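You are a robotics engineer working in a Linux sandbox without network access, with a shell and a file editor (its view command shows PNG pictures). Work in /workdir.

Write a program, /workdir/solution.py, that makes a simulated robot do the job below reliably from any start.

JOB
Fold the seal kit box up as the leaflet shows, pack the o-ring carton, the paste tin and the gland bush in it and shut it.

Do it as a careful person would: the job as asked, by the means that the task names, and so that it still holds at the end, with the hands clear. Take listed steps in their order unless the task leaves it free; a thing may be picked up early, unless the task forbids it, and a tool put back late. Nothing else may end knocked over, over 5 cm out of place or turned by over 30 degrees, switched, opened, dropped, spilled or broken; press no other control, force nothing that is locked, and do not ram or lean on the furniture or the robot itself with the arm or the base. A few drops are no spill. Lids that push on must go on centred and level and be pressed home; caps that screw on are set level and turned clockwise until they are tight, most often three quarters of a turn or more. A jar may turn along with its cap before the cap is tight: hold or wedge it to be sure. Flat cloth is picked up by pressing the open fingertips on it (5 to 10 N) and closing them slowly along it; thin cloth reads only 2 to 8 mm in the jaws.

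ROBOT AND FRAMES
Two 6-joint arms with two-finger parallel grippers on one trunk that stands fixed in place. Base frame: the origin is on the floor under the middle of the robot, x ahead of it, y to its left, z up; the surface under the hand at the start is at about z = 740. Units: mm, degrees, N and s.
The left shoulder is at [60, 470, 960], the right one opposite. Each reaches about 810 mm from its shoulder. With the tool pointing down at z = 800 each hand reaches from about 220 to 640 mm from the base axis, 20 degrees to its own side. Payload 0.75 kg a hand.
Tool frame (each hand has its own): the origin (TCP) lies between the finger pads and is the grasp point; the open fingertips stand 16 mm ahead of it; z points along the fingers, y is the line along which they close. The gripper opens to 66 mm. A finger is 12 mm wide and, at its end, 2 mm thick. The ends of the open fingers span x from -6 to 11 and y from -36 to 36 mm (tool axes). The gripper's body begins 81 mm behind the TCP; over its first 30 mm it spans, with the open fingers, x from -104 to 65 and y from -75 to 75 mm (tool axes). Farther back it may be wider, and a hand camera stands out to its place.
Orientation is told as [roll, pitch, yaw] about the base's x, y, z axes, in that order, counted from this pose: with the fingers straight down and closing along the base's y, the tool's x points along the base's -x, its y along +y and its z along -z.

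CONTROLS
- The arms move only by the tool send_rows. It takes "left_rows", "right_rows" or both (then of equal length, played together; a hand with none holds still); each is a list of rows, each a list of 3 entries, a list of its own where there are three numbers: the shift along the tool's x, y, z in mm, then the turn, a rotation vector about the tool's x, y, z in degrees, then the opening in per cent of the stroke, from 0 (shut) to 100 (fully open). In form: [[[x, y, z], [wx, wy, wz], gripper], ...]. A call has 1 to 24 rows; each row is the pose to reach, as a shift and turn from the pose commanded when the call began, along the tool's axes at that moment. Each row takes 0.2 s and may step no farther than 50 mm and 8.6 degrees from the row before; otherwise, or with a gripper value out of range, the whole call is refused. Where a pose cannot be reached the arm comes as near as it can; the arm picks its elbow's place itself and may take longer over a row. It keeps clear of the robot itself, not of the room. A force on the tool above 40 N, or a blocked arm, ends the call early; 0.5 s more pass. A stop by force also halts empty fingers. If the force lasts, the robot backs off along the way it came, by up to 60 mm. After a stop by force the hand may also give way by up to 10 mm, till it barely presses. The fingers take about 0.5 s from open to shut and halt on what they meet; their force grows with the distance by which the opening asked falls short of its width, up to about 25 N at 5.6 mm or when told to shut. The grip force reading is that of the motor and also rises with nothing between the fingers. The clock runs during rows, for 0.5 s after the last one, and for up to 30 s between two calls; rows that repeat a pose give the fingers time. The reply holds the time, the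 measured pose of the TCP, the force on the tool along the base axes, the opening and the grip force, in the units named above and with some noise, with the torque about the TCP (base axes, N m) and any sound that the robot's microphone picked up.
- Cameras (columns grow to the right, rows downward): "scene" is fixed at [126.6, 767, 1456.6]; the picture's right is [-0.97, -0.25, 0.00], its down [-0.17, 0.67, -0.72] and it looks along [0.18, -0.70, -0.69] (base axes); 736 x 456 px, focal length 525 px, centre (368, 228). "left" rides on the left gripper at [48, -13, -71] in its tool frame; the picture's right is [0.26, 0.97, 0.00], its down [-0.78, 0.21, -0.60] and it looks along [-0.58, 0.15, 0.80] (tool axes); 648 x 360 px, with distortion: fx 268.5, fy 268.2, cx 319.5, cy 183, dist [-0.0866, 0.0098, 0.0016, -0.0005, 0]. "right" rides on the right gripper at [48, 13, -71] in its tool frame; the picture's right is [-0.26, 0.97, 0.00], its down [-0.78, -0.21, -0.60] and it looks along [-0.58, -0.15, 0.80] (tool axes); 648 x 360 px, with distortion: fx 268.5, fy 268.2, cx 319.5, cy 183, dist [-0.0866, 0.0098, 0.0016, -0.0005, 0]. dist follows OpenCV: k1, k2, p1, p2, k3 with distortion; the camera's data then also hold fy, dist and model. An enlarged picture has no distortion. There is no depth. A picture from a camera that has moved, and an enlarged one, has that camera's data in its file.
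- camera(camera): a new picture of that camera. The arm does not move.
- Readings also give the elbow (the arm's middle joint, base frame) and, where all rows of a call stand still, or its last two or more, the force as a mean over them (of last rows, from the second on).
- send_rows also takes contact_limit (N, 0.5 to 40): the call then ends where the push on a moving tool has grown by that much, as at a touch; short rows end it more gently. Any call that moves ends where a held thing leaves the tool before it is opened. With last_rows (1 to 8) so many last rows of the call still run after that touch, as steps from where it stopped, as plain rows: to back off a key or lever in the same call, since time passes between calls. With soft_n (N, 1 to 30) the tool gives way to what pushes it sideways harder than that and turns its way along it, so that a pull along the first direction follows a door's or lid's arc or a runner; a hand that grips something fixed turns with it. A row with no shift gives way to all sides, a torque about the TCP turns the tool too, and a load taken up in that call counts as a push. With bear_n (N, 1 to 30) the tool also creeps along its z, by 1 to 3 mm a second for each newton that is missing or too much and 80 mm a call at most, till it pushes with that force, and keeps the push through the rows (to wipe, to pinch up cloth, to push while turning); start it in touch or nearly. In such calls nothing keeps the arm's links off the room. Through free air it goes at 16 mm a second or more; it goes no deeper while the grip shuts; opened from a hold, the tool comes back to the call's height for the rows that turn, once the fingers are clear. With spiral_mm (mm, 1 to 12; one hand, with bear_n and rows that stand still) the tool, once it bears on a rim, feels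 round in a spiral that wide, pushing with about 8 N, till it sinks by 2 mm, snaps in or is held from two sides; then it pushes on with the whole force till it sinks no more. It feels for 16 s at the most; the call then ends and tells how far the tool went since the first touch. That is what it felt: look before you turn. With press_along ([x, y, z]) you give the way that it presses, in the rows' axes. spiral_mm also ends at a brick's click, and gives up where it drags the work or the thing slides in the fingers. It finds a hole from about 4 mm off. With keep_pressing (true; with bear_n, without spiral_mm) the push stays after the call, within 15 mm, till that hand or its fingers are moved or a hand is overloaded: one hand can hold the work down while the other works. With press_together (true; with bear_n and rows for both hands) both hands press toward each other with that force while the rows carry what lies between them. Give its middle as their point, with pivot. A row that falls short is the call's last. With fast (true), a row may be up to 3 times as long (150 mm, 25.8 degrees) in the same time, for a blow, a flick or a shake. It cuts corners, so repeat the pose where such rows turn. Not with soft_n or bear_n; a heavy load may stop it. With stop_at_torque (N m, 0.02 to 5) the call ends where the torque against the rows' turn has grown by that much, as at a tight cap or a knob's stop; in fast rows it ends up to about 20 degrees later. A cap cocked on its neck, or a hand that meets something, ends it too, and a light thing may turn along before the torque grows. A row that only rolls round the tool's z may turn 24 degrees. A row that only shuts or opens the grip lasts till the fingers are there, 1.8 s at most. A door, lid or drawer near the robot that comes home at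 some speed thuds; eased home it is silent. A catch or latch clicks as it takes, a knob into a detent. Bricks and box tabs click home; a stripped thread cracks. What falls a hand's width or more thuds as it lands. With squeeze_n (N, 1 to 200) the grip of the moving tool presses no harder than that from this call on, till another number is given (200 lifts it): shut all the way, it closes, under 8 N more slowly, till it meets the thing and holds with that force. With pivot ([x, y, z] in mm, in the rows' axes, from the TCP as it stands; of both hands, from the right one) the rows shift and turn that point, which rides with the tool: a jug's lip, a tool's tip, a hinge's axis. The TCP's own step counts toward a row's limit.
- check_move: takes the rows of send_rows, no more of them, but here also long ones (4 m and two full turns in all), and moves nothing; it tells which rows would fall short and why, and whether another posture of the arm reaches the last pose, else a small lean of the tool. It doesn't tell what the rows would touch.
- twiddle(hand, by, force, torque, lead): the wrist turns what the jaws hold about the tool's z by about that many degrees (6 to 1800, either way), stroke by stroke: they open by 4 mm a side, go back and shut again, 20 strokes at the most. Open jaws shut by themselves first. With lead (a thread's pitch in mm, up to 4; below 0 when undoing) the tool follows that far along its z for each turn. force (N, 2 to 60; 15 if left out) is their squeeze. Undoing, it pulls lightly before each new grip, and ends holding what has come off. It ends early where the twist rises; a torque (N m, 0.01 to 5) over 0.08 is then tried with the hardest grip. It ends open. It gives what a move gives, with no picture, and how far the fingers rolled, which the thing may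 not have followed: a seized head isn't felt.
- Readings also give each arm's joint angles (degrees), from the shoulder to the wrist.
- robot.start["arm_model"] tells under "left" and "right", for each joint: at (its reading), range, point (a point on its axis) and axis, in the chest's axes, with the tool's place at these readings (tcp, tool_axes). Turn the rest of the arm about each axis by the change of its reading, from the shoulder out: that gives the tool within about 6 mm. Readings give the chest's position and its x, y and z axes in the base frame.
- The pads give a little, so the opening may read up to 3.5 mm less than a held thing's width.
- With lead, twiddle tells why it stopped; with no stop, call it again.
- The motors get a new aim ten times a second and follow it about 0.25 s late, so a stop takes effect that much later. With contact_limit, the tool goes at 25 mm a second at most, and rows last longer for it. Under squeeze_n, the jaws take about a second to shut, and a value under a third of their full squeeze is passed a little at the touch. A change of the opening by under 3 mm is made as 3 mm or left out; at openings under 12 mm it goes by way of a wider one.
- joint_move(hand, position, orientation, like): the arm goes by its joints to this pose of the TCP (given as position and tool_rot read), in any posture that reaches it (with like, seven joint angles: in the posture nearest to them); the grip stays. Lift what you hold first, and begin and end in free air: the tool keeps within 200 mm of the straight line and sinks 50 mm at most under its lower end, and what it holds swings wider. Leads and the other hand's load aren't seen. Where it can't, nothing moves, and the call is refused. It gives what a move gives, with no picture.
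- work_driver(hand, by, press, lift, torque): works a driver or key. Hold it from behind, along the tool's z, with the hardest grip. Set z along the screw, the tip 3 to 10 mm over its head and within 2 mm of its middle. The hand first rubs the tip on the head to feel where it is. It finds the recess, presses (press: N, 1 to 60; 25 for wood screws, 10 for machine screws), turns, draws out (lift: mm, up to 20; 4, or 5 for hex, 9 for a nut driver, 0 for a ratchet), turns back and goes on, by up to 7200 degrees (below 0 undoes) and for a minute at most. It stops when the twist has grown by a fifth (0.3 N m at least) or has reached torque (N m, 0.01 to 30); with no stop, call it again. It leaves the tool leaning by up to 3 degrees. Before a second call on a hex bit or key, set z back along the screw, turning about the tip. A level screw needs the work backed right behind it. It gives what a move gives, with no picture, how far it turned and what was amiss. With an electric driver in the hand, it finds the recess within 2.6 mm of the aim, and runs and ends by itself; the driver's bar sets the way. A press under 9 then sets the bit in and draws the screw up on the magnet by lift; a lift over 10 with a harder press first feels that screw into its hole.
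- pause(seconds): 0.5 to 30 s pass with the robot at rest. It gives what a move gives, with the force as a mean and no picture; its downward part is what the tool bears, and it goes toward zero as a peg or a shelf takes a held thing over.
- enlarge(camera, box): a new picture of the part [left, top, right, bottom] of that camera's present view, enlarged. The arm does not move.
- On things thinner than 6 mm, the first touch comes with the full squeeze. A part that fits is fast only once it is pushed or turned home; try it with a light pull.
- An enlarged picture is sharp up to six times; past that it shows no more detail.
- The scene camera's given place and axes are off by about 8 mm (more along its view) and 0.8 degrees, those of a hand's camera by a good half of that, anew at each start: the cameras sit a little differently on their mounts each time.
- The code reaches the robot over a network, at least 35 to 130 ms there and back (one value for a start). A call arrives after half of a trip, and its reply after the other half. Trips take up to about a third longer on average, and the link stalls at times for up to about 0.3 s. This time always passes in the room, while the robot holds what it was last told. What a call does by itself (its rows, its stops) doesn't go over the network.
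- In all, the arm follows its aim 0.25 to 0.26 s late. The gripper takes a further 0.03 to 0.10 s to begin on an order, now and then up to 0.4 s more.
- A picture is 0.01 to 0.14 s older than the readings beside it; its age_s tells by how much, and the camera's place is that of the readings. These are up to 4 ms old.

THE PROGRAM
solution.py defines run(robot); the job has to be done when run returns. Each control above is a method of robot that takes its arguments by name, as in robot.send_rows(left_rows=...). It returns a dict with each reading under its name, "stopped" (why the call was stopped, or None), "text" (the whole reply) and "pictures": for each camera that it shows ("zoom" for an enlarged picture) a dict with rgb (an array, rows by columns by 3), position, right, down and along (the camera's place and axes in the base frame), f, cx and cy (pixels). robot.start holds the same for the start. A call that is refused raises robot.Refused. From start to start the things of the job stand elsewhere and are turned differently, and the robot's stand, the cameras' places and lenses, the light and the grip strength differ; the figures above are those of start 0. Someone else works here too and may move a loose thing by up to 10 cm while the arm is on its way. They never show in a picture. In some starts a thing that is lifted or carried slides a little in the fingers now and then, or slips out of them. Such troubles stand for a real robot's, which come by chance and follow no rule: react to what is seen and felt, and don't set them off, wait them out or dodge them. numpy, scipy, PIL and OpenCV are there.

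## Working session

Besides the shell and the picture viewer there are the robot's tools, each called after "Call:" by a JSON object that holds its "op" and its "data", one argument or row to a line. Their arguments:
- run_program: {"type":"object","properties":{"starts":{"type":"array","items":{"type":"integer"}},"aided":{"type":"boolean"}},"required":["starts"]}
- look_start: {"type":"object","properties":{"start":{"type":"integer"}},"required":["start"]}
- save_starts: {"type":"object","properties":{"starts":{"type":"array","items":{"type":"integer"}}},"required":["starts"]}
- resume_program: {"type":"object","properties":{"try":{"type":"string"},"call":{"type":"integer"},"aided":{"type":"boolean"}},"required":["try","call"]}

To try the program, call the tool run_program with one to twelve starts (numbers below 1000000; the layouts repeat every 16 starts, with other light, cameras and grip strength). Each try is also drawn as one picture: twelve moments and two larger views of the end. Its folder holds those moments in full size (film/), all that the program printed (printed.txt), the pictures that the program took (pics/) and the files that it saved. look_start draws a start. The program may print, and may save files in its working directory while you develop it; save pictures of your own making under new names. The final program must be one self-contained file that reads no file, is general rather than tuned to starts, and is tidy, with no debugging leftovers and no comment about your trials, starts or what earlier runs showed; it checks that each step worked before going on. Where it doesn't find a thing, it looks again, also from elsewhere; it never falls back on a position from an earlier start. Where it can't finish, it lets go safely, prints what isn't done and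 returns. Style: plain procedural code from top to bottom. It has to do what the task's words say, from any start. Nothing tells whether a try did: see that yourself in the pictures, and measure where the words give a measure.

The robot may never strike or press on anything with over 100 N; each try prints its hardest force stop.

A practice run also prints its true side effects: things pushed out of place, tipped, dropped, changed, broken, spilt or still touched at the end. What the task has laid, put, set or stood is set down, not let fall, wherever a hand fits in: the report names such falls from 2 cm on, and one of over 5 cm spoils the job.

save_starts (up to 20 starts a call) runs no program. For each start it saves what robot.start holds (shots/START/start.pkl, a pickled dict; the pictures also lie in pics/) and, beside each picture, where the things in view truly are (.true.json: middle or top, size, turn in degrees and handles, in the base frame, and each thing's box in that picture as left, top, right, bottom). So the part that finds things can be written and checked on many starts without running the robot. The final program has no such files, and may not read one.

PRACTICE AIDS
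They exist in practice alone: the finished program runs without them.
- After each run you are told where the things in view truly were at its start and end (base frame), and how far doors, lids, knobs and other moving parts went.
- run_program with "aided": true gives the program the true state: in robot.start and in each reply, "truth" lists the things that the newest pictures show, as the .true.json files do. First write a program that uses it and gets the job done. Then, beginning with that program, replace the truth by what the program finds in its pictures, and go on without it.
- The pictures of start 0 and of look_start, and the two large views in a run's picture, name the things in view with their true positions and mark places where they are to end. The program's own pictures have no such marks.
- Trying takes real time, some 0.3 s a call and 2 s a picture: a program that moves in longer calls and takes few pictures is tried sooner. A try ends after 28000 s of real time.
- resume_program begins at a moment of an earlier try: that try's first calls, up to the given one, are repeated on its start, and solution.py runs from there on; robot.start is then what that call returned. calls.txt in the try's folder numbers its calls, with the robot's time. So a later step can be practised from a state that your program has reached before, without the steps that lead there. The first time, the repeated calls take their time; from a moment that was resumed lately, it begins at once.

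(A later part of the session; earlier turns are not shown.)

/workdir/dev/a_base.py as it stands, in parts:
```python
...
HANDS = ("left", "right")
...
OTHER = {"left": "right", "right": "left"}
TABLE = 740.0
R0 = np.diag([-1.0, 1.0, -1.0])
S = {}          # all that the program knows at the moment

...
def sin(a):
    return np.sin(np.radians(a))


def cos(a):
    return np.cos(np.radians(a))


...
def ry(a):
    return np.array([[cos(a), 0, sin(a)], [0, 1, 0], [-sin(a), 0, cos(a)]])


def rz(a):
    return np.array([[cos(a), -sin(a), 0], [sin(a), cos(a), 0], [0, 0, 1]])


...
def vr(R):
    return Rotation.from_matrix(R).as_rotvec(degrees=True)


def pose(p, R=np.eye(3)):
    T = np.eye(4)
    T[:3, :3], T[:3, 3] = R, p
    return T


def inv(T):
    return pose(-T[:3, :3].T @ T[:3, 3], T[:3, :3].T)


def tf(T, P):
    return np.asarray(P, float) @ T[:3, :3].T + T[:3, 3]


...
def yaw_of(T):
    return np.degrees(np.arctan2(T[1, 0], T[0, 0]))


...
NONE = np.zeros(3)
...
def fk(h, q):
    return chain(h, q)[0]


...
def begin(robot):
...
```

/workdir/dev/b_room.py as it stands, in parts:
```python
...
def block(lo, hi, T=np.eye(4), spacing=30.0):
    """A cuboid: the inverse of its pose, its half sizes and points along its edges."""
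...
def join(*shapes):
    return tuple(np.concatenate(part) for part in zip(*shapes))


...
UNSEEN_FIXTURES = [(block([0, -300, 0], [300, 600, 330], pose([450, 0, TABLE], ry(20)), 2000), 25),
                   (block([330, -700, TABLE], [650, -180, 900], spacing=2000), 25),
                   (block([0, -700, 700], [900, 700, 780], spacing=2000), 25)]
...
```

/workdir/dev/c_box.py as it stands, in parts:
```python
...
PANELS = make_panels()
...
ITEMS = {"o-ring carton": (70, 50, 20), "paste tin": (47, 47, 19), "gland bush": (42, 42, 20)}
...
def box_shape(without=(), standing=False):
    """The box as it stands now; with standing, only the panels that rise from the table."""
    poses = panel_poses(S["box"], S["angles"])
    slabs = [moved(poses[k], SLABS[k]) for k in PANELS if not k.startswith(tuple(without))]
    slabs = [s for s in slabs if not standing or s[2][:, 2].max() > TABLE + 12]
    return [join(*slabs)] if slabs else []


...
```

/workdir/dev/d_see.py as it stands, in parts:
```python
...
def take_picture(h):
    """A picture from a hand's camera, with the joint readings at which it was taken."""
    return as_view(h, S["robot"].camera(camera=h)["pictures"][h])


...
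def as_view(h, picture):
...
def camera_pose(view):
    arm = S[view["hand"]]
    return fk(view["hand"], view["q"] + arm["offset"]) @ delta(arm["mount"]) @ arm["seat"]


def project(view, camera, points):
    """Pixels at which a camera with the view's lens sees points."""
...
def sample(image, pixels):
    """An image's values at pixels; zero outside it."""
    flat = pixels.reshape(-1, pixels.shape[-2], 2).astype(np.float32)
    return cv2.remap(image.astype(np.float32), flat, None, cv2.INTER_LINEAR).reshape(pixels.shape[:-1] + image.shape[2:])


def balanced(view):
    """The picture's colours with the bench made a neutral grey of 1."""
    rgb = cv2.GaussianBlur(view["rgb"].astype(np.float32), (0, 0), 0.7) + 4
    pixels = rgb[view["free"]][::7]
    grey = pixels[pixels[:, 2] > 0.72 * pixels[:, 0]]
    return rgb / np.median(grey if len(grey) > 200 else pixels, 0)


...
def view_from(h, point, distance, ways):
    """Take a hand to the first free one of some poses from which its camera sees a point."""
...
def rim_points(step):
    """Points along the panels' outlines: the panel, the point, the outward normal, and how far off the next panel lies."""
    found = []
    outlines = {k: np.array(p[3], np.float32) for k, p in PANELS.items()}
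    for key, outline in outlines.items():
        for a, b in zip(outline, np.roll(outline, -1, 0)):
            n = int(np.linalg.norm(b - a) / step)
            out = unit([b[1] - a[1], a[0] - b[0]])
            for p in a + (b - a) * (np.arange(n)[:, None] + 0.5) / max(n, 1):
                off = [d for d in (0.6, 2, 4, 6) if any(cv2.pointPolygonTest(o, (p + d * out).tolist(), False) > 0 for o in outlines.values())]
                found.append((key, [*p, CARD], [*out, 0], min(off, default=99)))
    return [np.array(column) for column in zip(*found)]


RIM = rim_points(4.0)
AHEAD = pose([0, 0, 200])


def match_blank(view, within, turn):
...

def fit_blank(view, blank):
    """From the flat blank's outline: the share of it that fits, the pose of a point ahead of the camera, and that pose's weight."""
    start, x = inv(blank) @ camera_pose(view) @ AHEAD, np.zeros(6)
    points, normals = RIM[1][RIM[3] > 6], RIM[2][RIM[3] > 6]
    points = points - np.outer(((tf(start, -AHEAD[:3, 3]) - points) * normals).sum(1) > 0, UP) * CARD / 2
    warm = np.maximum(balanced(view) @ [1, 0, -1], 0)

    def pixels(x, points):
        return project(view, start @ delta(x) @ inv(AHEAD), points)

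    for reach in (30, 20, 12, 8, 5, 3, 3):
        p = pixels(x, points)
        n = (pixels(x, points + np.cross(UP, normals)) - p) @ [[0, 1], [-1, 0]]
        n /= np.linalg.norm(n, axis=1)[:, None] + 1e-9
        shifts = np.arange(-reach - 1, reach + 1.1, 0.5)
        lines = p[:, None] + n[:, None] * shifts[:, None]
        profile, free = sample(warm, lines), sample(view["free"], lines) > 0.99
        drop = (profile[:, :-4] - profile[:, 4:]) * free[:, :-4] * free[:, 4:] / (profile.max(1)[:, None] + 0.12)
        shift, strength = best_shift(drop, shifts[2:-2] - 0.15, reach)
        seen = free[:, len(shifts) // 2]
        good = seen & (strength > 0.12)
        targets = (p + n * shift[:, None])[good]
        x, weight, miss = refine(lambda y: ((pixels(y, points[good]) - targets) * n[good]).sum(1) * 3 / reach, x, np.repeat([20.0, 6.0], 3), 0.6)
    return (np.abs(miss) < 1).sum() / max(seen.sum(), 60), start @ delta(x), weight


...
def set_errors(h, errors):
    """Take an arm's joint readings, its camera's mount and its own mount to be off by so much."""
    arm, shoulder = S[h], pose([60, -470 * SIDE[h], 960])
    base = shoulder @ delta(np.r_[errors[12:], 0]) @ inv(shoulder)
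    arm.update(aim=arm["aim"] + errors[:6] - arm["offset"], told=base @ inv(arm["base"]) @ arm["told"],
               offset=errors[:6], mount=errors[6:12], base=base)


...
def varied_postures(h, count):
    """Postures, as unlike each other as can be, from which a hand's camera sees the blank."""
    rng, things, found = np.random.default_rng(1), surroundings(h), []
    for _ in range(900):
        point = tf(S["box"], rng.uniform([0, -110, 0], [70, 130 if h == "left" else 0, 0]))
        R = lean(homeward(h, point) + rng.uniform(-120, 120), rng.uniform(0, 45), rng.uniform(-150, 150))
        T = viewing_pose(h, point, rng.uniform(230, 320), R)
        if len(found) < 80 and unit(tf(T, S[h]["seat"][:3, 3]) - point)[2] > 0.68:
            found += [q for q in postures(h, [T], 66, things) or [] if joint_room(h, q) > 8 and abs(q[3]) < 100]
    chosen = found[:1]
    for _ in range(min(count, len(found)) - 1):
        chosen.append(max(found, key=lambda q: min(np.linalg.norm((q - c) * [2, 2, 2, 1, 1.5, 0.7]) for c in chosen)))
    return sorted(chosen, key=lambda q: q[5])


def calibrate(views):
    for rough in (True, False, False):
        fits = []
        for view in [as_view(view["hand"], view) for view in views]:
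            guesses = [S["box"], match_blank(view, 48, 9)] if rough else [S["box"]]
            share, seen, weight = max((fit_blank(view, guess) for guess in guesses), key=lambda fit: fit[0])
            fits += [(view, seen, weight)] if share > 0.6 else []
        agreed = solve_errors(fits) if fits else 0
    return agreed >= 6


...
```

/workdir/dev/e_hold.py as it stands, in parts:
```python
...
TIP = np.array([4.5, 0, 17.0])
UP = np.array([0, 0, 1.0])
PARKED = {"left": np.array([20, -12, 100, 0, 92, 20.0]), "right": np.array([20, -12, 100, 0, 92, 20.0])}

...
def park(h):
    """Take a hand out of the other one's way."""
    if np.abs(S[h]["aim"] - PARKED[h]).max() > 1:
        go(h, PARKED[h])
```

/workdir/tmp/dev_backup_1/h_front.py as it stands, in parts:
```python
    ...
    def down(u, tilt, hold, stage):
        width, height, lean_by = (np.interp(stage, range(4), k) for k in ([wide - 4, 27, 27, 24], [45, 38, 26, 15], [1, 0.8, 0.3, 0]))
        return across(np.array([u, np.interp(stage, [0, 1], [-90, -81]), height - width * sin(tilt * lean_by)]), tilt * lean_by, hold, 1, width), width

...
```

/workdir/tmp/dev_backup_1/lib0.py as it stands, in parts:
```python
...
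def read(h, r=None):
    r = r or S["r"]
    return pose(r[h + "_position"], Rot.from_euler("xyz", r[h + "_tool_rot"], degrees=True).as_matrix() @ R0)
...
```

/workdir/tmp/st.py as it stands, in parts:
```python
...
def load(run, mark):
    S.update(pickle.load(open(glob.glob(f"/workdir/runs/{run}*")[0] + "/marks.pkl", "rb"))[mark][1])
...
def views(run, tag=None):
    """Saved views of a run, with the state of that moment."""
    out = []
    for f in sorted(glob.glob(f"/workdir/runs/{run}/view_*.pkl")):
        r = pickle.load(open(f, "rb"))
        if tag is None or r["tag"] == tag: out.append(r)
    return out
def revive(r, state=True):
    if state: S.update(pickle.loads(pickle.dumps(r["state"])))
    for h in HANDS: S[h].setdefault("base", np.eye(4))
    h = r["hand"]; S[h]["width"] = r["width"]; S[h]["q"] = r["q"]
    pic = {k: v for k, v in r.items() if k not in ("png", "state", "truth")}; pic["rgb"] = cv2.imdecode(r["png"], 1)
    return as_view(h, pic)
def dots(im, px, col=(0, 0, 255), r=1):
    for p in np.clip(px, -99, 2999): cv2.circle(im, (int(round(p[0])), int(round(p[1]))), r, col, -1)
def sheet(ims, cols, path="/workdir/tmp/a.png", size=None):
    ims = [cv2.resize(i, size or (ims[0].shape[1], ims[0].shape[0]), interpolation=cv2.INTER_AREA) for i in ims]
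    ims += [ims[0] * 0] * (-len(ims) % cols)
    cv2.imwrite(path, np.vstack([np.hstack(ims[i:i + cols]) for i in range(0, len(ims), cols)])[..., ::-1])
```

```bash
cd /workdir; cat > tmp/t.py <<'E'
exec(open('/workdir/tmp/st.py').read())
V=views(f"059_start12","cal")[:17]; ims=[]
vs=[revive(r) for r in V]
S["box"]=pose([312,55,740],rz(-3.4)); set_errors("right",np.r_[-1.94,-1.01,0.82,5.13,0.03,-1.57,-5.54,-0.97,11.55,-0.25,0.5,-0.02,0,0,0,0,0])
for view in vs[9:]:
    v=as_view("right",view); share,seen,w=fit_blank(v,S["box"]); E=inv(S["box"] @ seen) @ camera_pose(v) @ AHEAD
    print(round(share,2),E[:3,3],vr(E[:3,:3]))
    im=v["rgb"].copy(); P=RIM[1][RIM[3]>6]
    dots(im,project(v,inv(S["box"])@camera_pose(v),P),(255,0,0)); dots(im,project(v,seen@inv(AHEAD),P)); ims.append(im)
sheet(ims[:6],3)
E
timeout 550 python3 tmp/t.py
```

```text
0.77 [-2.4  9.2 25.9] [ 3.8  2.8 -0. ]
0.48 [ -5.3  -8.9 -19.1] [-9.6  3.1 -1.5]
0.82 [0.1 1.2 2.1] [ 0.3 -0.3  0.4]
0.65 [ 3.6  4.7 -8.8] [2.2 0.  0.9]
0.94 [-1.2 -1.4 -0.5] [-0.6 -0.5  0.2]
0.85 [ 0.2 -1.1 -0.5] [ 0.6  0.1 -0.1]
0.87 [-3.5 -1.9  2.5] [-0.6  0.4  0. ]
0.8 [-1.2 -0.9  0.5] [-0.1 -0.1  0.6]
```

View /workdir/tmp/a.png

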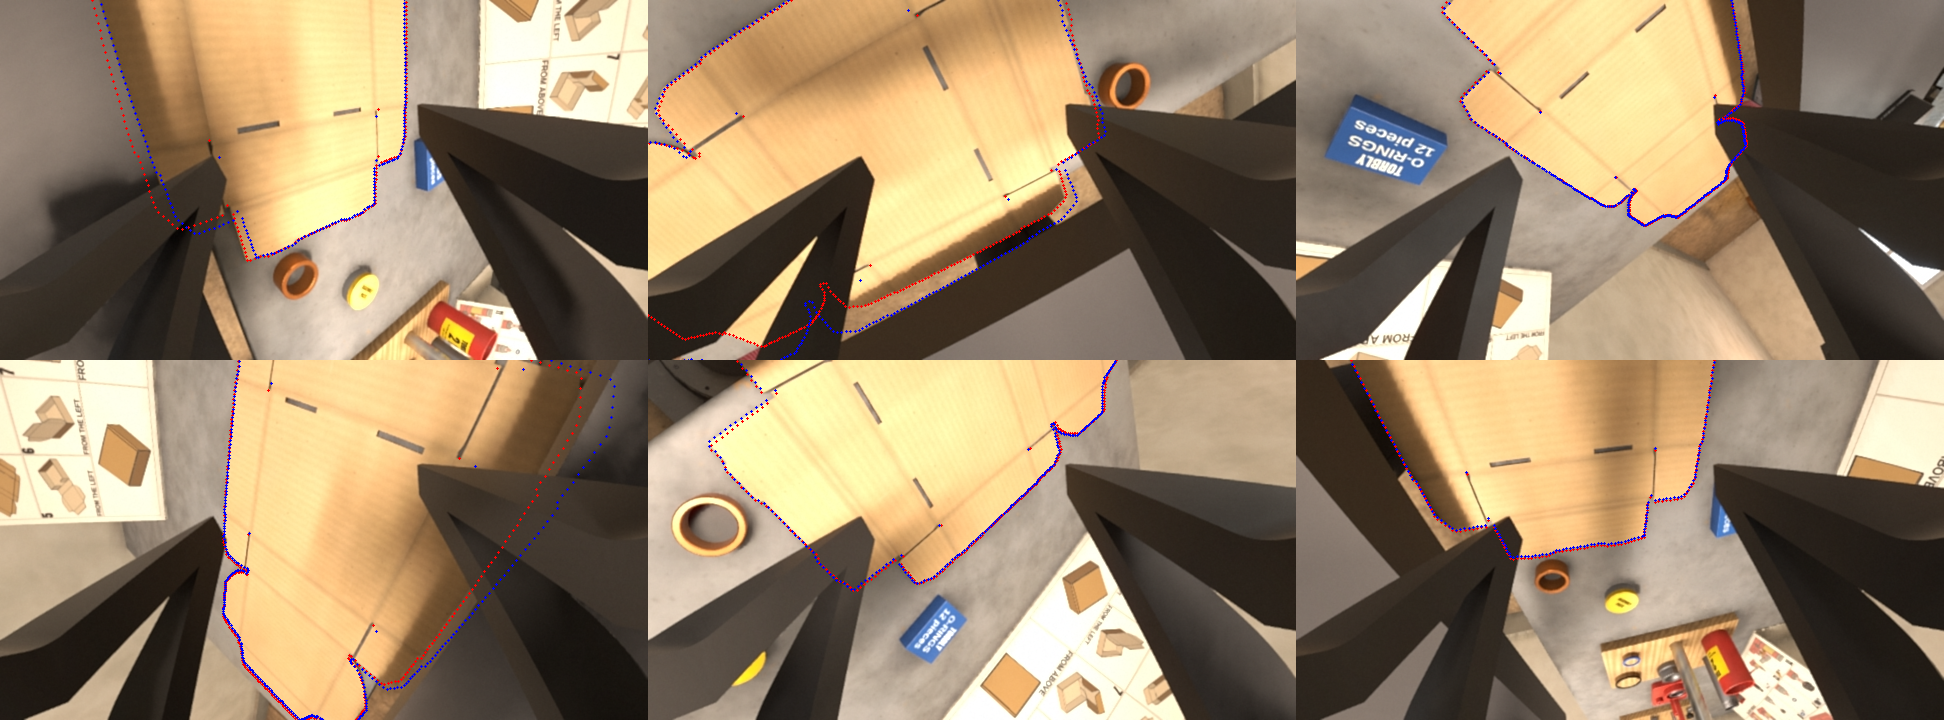

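```bash
cd /workdir; python3 - <<'E'
s=open('dev/d_see.py').read()
s=s.replace('''    for key, outline in outlines.items():
        for a, b''','''    slots = [("floor", np.array([(u, -78.5), (u, -74), (u + 36.8, -74), (u + 36.8, -78.5)])) for u in (-66, 29.2)]
    for i, (key, outline) in enumerate([*outlines.items(), *slots]):
        for a, b''').replace('''[*out, 0], min(off, default=99)))''','''[*out, 0], min(off, default=99) if i < len(PANELS) else 99))''')
s=s.replace('''def fit_blank(view, blank):''','''def past_platform(view, points):
    """Which points the camera sees clear of the robot's platform."""
    eye = camera_pose(view)[:3, 3]
    share = np.clip((840 - points[:, 2]) / (eye[2] - points[:, 2]), 0, 1)
    return points[:, 0] + share * (eye[0] - points[:, 0]) > 185


def fit_blank(view, blank, reaches=(30, 20, 12, 8, 5, 3, 3)):''').replace('''    points, normals = RIM[1][RIM[3] > 6], RIM[2][RIM[3] > 6]
    points = points - np''','''    usable = (RIM[3] > 6) & past_platform(view, tf(blank, RIM[1])) & (tf(blank, RIM[1])[:, 0] > (240 if reaches[0] > 10 else 200))
    points, normals = RIM[1][usable], RIM[2][usable]
    points = points - np''').replace("    for reach in (30, 20, 12, 8, 5, 3, 3):","    for reach in reaches:")
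s=s.replace('''    for rough in (True, False, False):
        fits = []''','''    for first in (0, 2, 4):
        fits = []''').replace('''if rough else [S["box"]]
            share, seen, weight = max((fit_blank(view, guess) for guess''','''if first == 0 else [S["box"]]
            share, seen, weight = max((fit_blank(view, guess, REACHES[first:]) for guess''').replace("reaches=(30, 20, 12, 8, 5, 3, 3)","reaches=REACHES").replace("AHEAD = pose([0, 0, 200])\n","AHEAD = pose([0, 0, 200])\nREACHES = (30, 20, 12, 8, 5, 3, 3)      # pixels within which an edge is sought, round by round\n")
s=s.replace("tf(S[\"box\"], rng.uniform([0, -110, 0], [70, 130 if h == \"left\" else 0, 0]))","tf(S[\"box\"], rng.uniform([20, -120, 0], [100, 150 if h == \"left\" else -30, 0]))")
open('dev/d_see.py','w').write(s)
E
cat > tmp/t.py <<'E'
exec(open('/workdir/tmp/st.py').read())
import time
last=[None]
def note(*a): last[0]=a
for st,k in ((7,0),(7,1),(12,0),(12,1),(12,2),(6,0),(2,0)):
    V=views(f"059_start{st}","cal")[17*k:17*k+17]; vs=[revive(r) for r in V]; t=time.time()
    for h in HANDS: set_errors(h,np.zeros(17))
    ok=calibrate(vs); print(st,ok,S["box"][:2,3],round(yaw_of(S["box"]),1),last[0][1][17:34],last[0][2])
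    pickle.dump({h:S[h] for h in HANDS},open(f"/workdir/tmp/cal{st}.pkl","wb"))
E
timeout 550 python3 tmp/t.py
```

```text
7 True [371.  236.4] -4.1 [-1.1 -0.3 -0.2  2.1  1.2 -0.3  0.8 -1.4 -2.4  0.3 -0.3 -0.   0.  -1.1 -0.5  0.2  0.6] [2.9 3.  2.6 1.9 0.8 2.  1.5 3.8 2.  1.8 1.8 1.  1.4 1.7 1.9 2.3 3.3]
7 True [370.7 236.1] -4.2 [-1.  -0.5  0.1  2.1  1.1 -0.1  0.9 -1.5 -1.8  0.3 -0.3 -0.   0.  -1.5 -0.2  0.2  0.5] [2.6 3.3 2.9 2.2 0.7 1.7 1.1 4.4 2.2 1.8 0.8 1.7 1.6 1.3 0.8 2.5 2.9]
12 True [315.2  55.2] -3.6 [-2.1 -0.7  0.2  4.9  0.2 -1.8 -5.7 -0.6 12.7 -0.2  0.4 -0.1  0.1 -2.5  1.5  0.1  0.3] [0.9 1.9 1.4 1.4 1.7 2.6 2.2 1.3 0.9 1.  1.5 1.9 0.5 4.3 2.5 2.5 1.7]
12 True [314.5  54.9] -3.7 [-2.  -0.5  0.1  4.9  0.3 -1.6 -5.3 -0.4 11.1 -0.2  0.4 -0.   0.1 -3.   1.3  0.2  0.2] [0.7 1.8 1.7 1.7 1.2 2.6 2.2 1.3 0.7 0.9 1.1 1.4 0.9 3.4 1.8 2.  2.8]
12 True [314.8  54.9] -3.6 [-2.1 -0.4 -0.1  4.9  0.3 -1.8 -5.2 -0.2 10.2 -0.2  0.4 -0.1  0.1 -2.9  0.4  0.2  0.3] [1.6 1.5 1.4 1.4 1.5 2.8 2.  1.6 1.1 3.2 1.2 1.4 0.9 3.6 1.5 2.  1.8]
6 True [303.4 113.7] 21.5 [ 0.5  0.3 -0.4 -2.  -1.3 -1.1 -5.1 -2.2  2.6  0.3 -0.  -0.  -0.   0.7  0.5 -0.1  0.1] [1.5 1.1 0.9 1.1 1.  0.9 1.3 2.6 0.4 1.3 1.6 1.3 2.2 1.5 2.1 1.  1.2]
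2 True [370.  115.3] 32.0 [-0.7  0.4 -0.5  1.4  0.2  2.  -0.5 -1.  -3.1  0.2 -0.   0.1 -0.  -1.6  2.2 -0.1 -0.1] [2.1 2.8 2.4 1.8 0.6 1.4 0.5 1.1 0.9 2.3 1.1 1.6 1.5 1.3 0.7 1.3 1.6]
```

```bash
cd /workdir; cat > tmp/t.py <<'E'
exec(open('/workdir/tmp/st.py').read())
class R: pass
np.set_printoptions(precision=2)
for st in (12,6,7,2,8):
    r=R(); r.start=d=pickle.load(open(f'/workdir/shots/{st}/start.pkl','rb')); begin(r)
    print(st,d["chest position"],d["chest axes"][0],[fk(h,np.delete(d[h+"_joint angles"],2))[:3,3]-d[h+"_position"] for h in HANDS])
E
timeout 550 python3 tmp/t.py
```

```text
12 [0.0, 0.0, 960.1] [1.0, 0.0, 0.0] [array([ 0.07, -0.4 , -0.38]), array([ 0.06,  0.48, -0.06])]
6 [0.1, 0.1, 960.1] [1.0, -0.0002, 0.0] [array([ 0.13, -0.41,  0.04]), array([ 0.34,  0.18, -0.18])]
7 [0.1, 0.1, 960.1] [1.0, 0.0, 0.0] [array([ 0.2 , -0.35,  0.11]), array([ 0.24,  0.31, -0.14])]
2 [0.1, 0.1, 960.1] [1.0, -0.0002, 0.0] [array([-0.08, -0.22,  0.09]), array([ 0.1 ,  0.46, -0.47])]
8 [0.1, 0.1, 959.8] [1.0, -0.0002, 0.0] [array([ 0.08, -0.43, -0.69]), array([ 0.44,  0.04, -0.02])]
```

```bash
cd /workdir; cat > tmp/t.py <<'E'
exec(open('/workdir/tmp/st.py').read())
import json
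np.set_printoptions(precision=2)
def things(st):
    return {t["name"]:t for c in ("scene","left","right") for t in json.load(open(f"/workdir/shots/{st}/pics/000_{c}.true.json"))["things"]}
for st in (7,12,6,2):
    V=views(f"059_start{st}"); revive(V[0]); S.update(pickle.load(open(f"/workdir/tmp/cal{st}.pkl","rb"))); th=things(st)
    vs=[revive(r,False) for r in V[-22:]]; dx={7:1,12:3,6:6,2:3}[st]
    for h in HANDS:
        line=f"{st} {h[0]}"
        for k,r,z in (("paste tin",19,759),("gland bush",19,759),("o-ring carton",20,760),("oil tank",26,850),("seal kit box",50,743)):
            a=np.arange(0,360,15); P=np.c_[th[k]["centre"][0]+dx+r*cos(a),th[k]["centre"][1]+r*sin(a),0*a+z][None]; C=[]
            for v in vs:
                if v["hand"]==h:
                    p=project(v,camera_pose(v),P); ok=sample(v["free"],p)[0]>0.99; C+=list(sample(balanced(v),p)[0][ok])
            if C: C=np.array(C); line+=f" | {k[:5]} R{np.median(C[:,0]):.1f} g{np.percentile(C[:,1]/C[:,0],[20,80])} b{np.percentile(C[:,2]/C[:,0],[20,80])}"
        print(line)
    if st==6:
        v=vs[-2]; cv2.imwrite("/workdir/tmp/a.png",cv2.resize(v["rgb"][...,::-1],None,fx=2,fy=2)); pickle.dump((v,camera_pose(v)),open("/workdir/tmp/lv.pkl","wb"))
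E
timeout 550 python3 tmp/t.py
```

```text
7 l | paste R1.6 g[0.95 0.99] b[0.36 0.5 ] | gland R0.9 g[0.62 0.81] b[0.33 0.65] | o-rin R1.0 g[1.07 1.44] b[1.17 2.16] | oil t R1.0 g[0.32 0.47] b[0.28 0.44] | seal  R1.5 g[0.84 0.88] b[0.62 0.68]
7 r | paste R1.5 g[0.99 1.04] b[0.51 0.69] | gland R1.0 g[0.69 0.92] b[0.44 0.88] | o-rin R0.8 g[1.12 1.66] b[1.25 2.68] | oil t R1.0 g[0.35 0.65] b[0.3  0.64] | seal  R1.5 g[0.89 0.93] b[0.68 0.74]
12 l | paste R1.8 g[1.01 1.06] b[0.53 0.62] | gland R1.1 g[0.62 0.74] b[0.33 0.53] | o-rin R1.0 g[1.15 1.4 ] b[1.4  2.11] | oil t R1.0 g[0.36 0.5 ] b[0.3  0.44] | seal  R1.8 g[0.87 0.88] b[0.67 0.69]
12 r | paste R1.4 g[1.06 1.1 ] b[0.43 0.81] | gland R1.0 g[0.63 0.77] b[0.35 0.55] | o-rin R1.0 g[1.15 1.35] b[1.38 1.96] | oil t R1.1 g[0.37 0.54] b[0.31 0.48] | seal  R1.4 g[0.86 0.99] b[0.66 0.78]
6 l | paste R1.2 g[0.99 1.04] b[0.29 0.41] | gland R0.6 g[0.64 0.71] b[0.36 0.53] | o-rin R0.9 g[1.14 1.24] b[1.42 1.78] | oil t R1.0 g[0.38 0.48] b[0.36 0.49] | seal  R1.6 g[0.85 0.86] b[0.64 0.67]
6 r | paste R1.9 g[0.87 0.89] b[0.22 0.26] | gland R1.1 g[0.64 0.68] b[0.36 0.45] | o-rin R1.0 g[1.13 1.43] b[1.35 2.24] | oil t R1.3 g[0.32 0.4 ] b[0.25 0.36] | seal  R1.3 g[0.83 0.87] b[0.6  0.72]
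2 l | paste R2.0 g[0.87 0.9 ] b[0.2  0.29] | gland R1.1 g[0.67 0.73] b[0.41 0.54] | o-rin R1.1 g[1.11 1.37] b[1.34 2.09] | oil t R1.2 g[0.32 0.45] b[0.26 0.4 ] | seal  R1.6 g[0.85 0.87] b[0.62 0.66]
2 r | paste R1.8 g[0.85 0.88] b[0.19 0.27] | gland R1.4 g[0.67 0.79] b[0.41 0.57] | o-rin R0.9 g[1.11 1.5 ] b[1.29 2.39] | oil t R1.2 g[0.31 0.44] b[0.24 0.38] | seal  R1.6 g[0.85 0.87] b[0.64 0.68]
```

View /workdir/tmp/a.png

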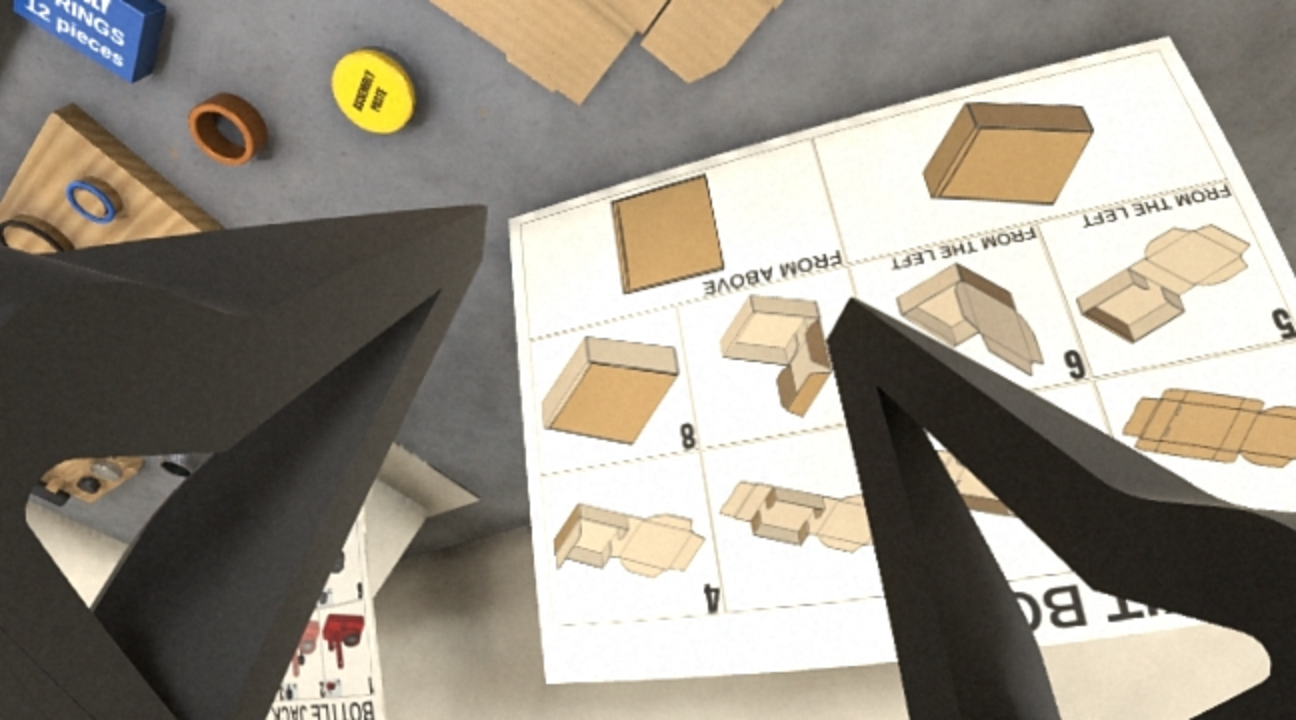

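```bash
cd /workdir; cat > tmp/t.py <<'E'
exec(open('/workdir/tmp/st.py').read())
from scipy.optimize import least_squares
v,C=pickle.load(open("/workdir/tmp/lv.pkl","rb"))
px=(np.array([(510,219),(1168,37),(546,684),(893,663)])+0.5)/2-0.5
def f(x):
    T=pose([x[0],x[1],740],rz(x[2])@ry(x[3])); return (project(v,C,tf(T,[[0,0,0],[0,x[4],0],[0,0,x[5]],[0,x[6],x[5]]]))-px).ravel()
s=least_squares(f,[470,10,-13,30,420,300,200]); print(s.x,s.fun)
E
timeout 550 python3 tmp/t.py
```

```text
[ 489.1 -125.8  -12.6   29.6  427.8  307.   190.9] [ 0.   0.  -0.  -0.  -0.  -0.1  0.   0.1]
```

```bash
cd /workdir; cat >> dev/d_see.py <<'E'


# ---------------------------------------------------------------- the things on the bench

def ramp(value, low, high):
    return np.clip((value - low) / (high - low), 0, 1)


def shade(name, view):
    """How much each pixel has the colour of a thing."""
    rgb = balanced(view)
    green, blue = rgb[..., 1] / rgb[..., 0], rgb[..., 2] / rgb[..., 0]
    if name == "o-ring carton":
        return ramp(blue, 1.1, 1.45)
    if name == "paste tin":
        return ramp(green - blue, 0.22, 0.42) * ramp(green, 0.72, 0.82)
    if name == "gland bush":
        return ramp(green, 0.86, 0.74) * ramp(green - blue, 0.06, 0.16)
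    if name == "oil tank":
        return np.maximum(ramp(green, 0.65, 0.5), shade("paste tin", view) / 2)
    return ramp(rgb[..., 2], 1.1, 1.55)


def upright_rim(size, square):
    """Points round the top of a can or a carton, the outward normals there, and how far its wall goes down."""
    if square:
        normals = np.repeat([[1, 0, 0], [0, 1, 0], [-1, 0, 0], [0, -1, 0]], 6, 0)
        flat = normals + np.cross(UP, normals) * np.tile(np.linspace(-0.85, 0.85, 6), 4)[:, None]
    else:
        flat = normals = np.array([rz(a)[:, 0] for a in range(0, 360, 15)])
    return flat * size / 2 + UP * size[2], normals, size[2]


def leaflet_rim():
    foot = [([0, y, 0], -UP) for y in np.linspace(-200, 200, 14)]
    sides = [([0, s * 214, z], [0, s, 0]) for s in (1, -1) for z in np.linspace(15, 170, 6)]
    return *(np.array(column) @ ry(30).T for column in zip(*foot, *sides)), 0


# For each thing: its rim, the yaws to try, the first step of the search and the area in which it stands.
LOOKS = {"o-ring carton": (upright_rim(ITEMS["o-ring carton"], True), range(0, 180, 20), 6, (190, -380, 740, 120)),
         "paste tin": (upright_rim(ITEMS["paste tin"], False), (0,), 5, (190, -380, 740, 120)),
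         "gland bush": (upright_rim(ITEMS["gland bush"], False), (0,), 4, (190, -380, 740, 120)),
         "oil tank": (upright_rim((56, 56, 89), False), (0,), 6, (380, -480, 660, -130)),
         "leaflet": (leaflet_rim(), range(-30, 31, 4), 14, (440, -120, 760, 380))}


def seek(name, views, area=None, foot=TABLE, barred=()):
    """Where in an area a thing's outline best parts its colour from the rest, and how clearly, from 0 to 1."""
    (points, normals, wall), yaws, step, usual = LOOKS[name]
    area = usual if area is None else area
    images = [np.dstack([shade(name, view), view["free"]]) for view in views]
    xs, ys = np.arange(area[0], area[2], step), np.arange(area[1], area[3], step)
    turn = yaws[1] - yaws[0] if len(yaws) > 1 else 0
    for margin in (0.75 * step, 0.5 * step, 0.35 * step):
        places, best = np.stack(np.meshgrid(xs, ys, [foot]), -1).reshape(-1, 1, 3), []
        allowed = np.ones(len(places), bool)
        for frames, halves, _ in barred:
            local = places[:, 0] @ frames[:, :3, :3].transpose(0, 2, 1) + frames[:, None, :3, 3]
            allowed &= ((np.abs(local) - halves[:, None])[..., :2].max(2) > 12).all(0)
        for yaw in yaws:
            P, N, total, weight = places + points @ rz(yaw).T, normals @ rz(yaw).T, 0, 0
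            for view, image in zip(views, images):
                camera = camera_pose(view)
                rim = P - wall * UP * (((camera[:3, 3] - P) * N).sum(2, keepdims=True) > 0)
                inside, outside = (sample(image, project(view, camera, rim + s * margin * N)) for s in (-1, 1))
                seen = inside[..., 1] * outside[..., 1]
                total, weight = total + (seen * (inside - outside)[..., 0]).sum(1), weight + seen.sum(1)
            scores = allowed * total / (weight + 8)
            best.append((scores.max(), yaw, places[scores.argmax(), 0]))
        score, yaw, place = max(best, key=lambda b: b[0])
        step, turn = step / 2.5, turn / 2.5
        xs, ys = (place[i] + step * np.arange(-4, 5) for i in (0, 1))
        yaws = np.unique(yaw + turn * np.arange(-3, 4))
    return pose(place, rz(yaw)), score


def survey(h, spot, distance=360):
    park(OTHER[h])
    ways = [(swing, tilt, 0) for tilt in (0, 10, 20, 30, 40) for swing in (0, 30, -30)]
    return [take_picture(h)] if view_from(h, np.r_[spot, TABLE], distance, ways) else []


def find_things():
    """Find the leaflet and the jack's parts, which are not to be touched, and the three things to pack."""
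    views = []
    for more in ((("right", (590, -190)), ("right", (440, -180)), ("right", (290, -150)), ("left", (540, -40)), ("left", (600, 250))),
                 (("left", (330, -90)), ("left", (640, 60)), ("right", (480, -330)), ("right", (350, -40)))):
        views += [view for h, spot in more for view in survey(h, spot)]
        leaflet, a = seek("leaflet", views)
        tank, b = seek("oil tank", views, foot=TABLE + 29)
        board = block([-220, -350, -29], [44, 47, 8], tank, 60)
        found = {name: seek(name, views, barred=[board] * (b > 0.3) + box_shape()) for name in ITEMS}
        note("things", leaflet[:2, 3], yaw_of(leaflet), a, tank[:2, 3], b, [(T[:2, 3], round(yaw_of(T)), round(c, 2)) for T, c in found.values()])
        if min(a, b, *(score for _, score in found.values())) > 0.3:
            break
    sheet = join(block([0, -214, 0], [10, 214, 307], leaflet @ pose(NONE, ry(30)), 45), block([0, -214, 0], [200, 214, 3], leaflet, 100))
    jack = join(board, block([-30, -118, 0], [30, 28, 89], tank), block([-92, -2, 0], [-68, 22, 126], tank))
    S["fixtures"] = [(sheet, 10) if a > 0.3 else UNSEEN_FIXTURES[0], (jack, 8) if b > 0.3 else UNSEEN_FIXTURES[1]]
    S["items"] = {name: T for name, (T, score) in found.items() if score > 0.3}
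E
python3 - <<'E'
s=open('/workdir/dev/e_hold.py').read()
s=s.replace("UP = np.array([0, 0, 1.0])\n","")
open('/workdir/dev/e_hold.py','w').write(s)
s=open('/workdir/dev/a_base.py').read()
s=s.replace("TABLE = 740.0\n","TABLE = 740.0\nUP = np.array([0, 0, 1.0])\n")
open('/workdir/dev/a_base.py','w').write(s)
E
cat > tmp/t.py <<'E'
exec(open('/workdir/tmp/st.py').read())
import time
for st in (7,6,2):
    V=views(f"059_start{st}","survey"); revive(V[0]); S.update(pickle.load(open(f"/workdir/tmp/cal{st}.pkl","rb")))
    vs=[revive(r,False) for r in V]; it=iter(vs)
    survey=lambda h,spot: [v for v in [next(it,None)] if v]
    t=time.time(); find_things(); print(round(time.time()-t,1))
E
timeout 550 python3 tmp/t.py; python3 tmp/lay.py | sed -n '8p;7p;3p'
```

```text
 2 box [367.0, 116.0]   32 | o-rin [477, -101] uv [-22, -242] | paste [578, -107] uv [61, -301] | gland [300, -82] uv [-162, -132] |  [432.0, -207.0, 820.0]
 6 box [297.0, 114.0]   22 | o-rin [232, -237] uv [-192, -301] | paste [366, -128] uv [-27, -250] | gland [326, -233] uv [-103, -333] |  [382.0, -357.0, 820.0]
 7 box [370.0, 237.0]   -4 | o-rin [361, -25] uv [9, -262] | paste [570, -27] uv [218, -249] | gland [451, -92] uv [104, -323] |  [482.0, -207.0, 820.0]Traceback (most recent call last):
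  File "/workdir/tmp/t.py", line 7, in <module>
    t=time.time(); find_things(); print(round(time.time()-t,1))
                   ~~~~~~~~~~~^^
  File "<string>", line 819, in find_things
TypeError: can't multiply sequence by non-int of type 'numpy.bool'
```

```bash
cd /workdir; sed -i 's/barred=\[board\] \* (b > 0.3) + box_shape())/barred=box_shape() + ([board] if b > 0.3 else []))/' dev/d_see.py; timeout 550 python3 tmp/t.py
```

```text
things [637.1 320.7] -0.08000000000000007 0.46480137 [ 556.4 -219.6] 0.46915916 [(array([360.4, -26. ]), 68, np.float32(0.81)), (array([568. , -30.8]), 0, np.float32(0.35)), (array([449.7, -95. ]), 0, np.float32(0.53))]
2.6
things [534.6  84.4] -13.040000000000001 0.6488453 [ 468.3 -367.9] 0.5307376 [(array([ 238. , -237.7]), 14, np.float32(0.52)), (array([ 374.2, -128. ]), 0, np.float32(0.55)), (array([ 334. , -235.4]), 0, np.float32(0.63))]
2.8
things [625.4 255.8] -1.04 0.7729885 [ 514.4 -219.4] 0.59816045 [(array([ 481.6, -101.6]), 100, np.float32(0.77)), (array([ 584.2, -108.8]), 0, np.float32(0.41)), (array([304.4, -81.6]), 0, np.float32(0.62))]
2.9
```

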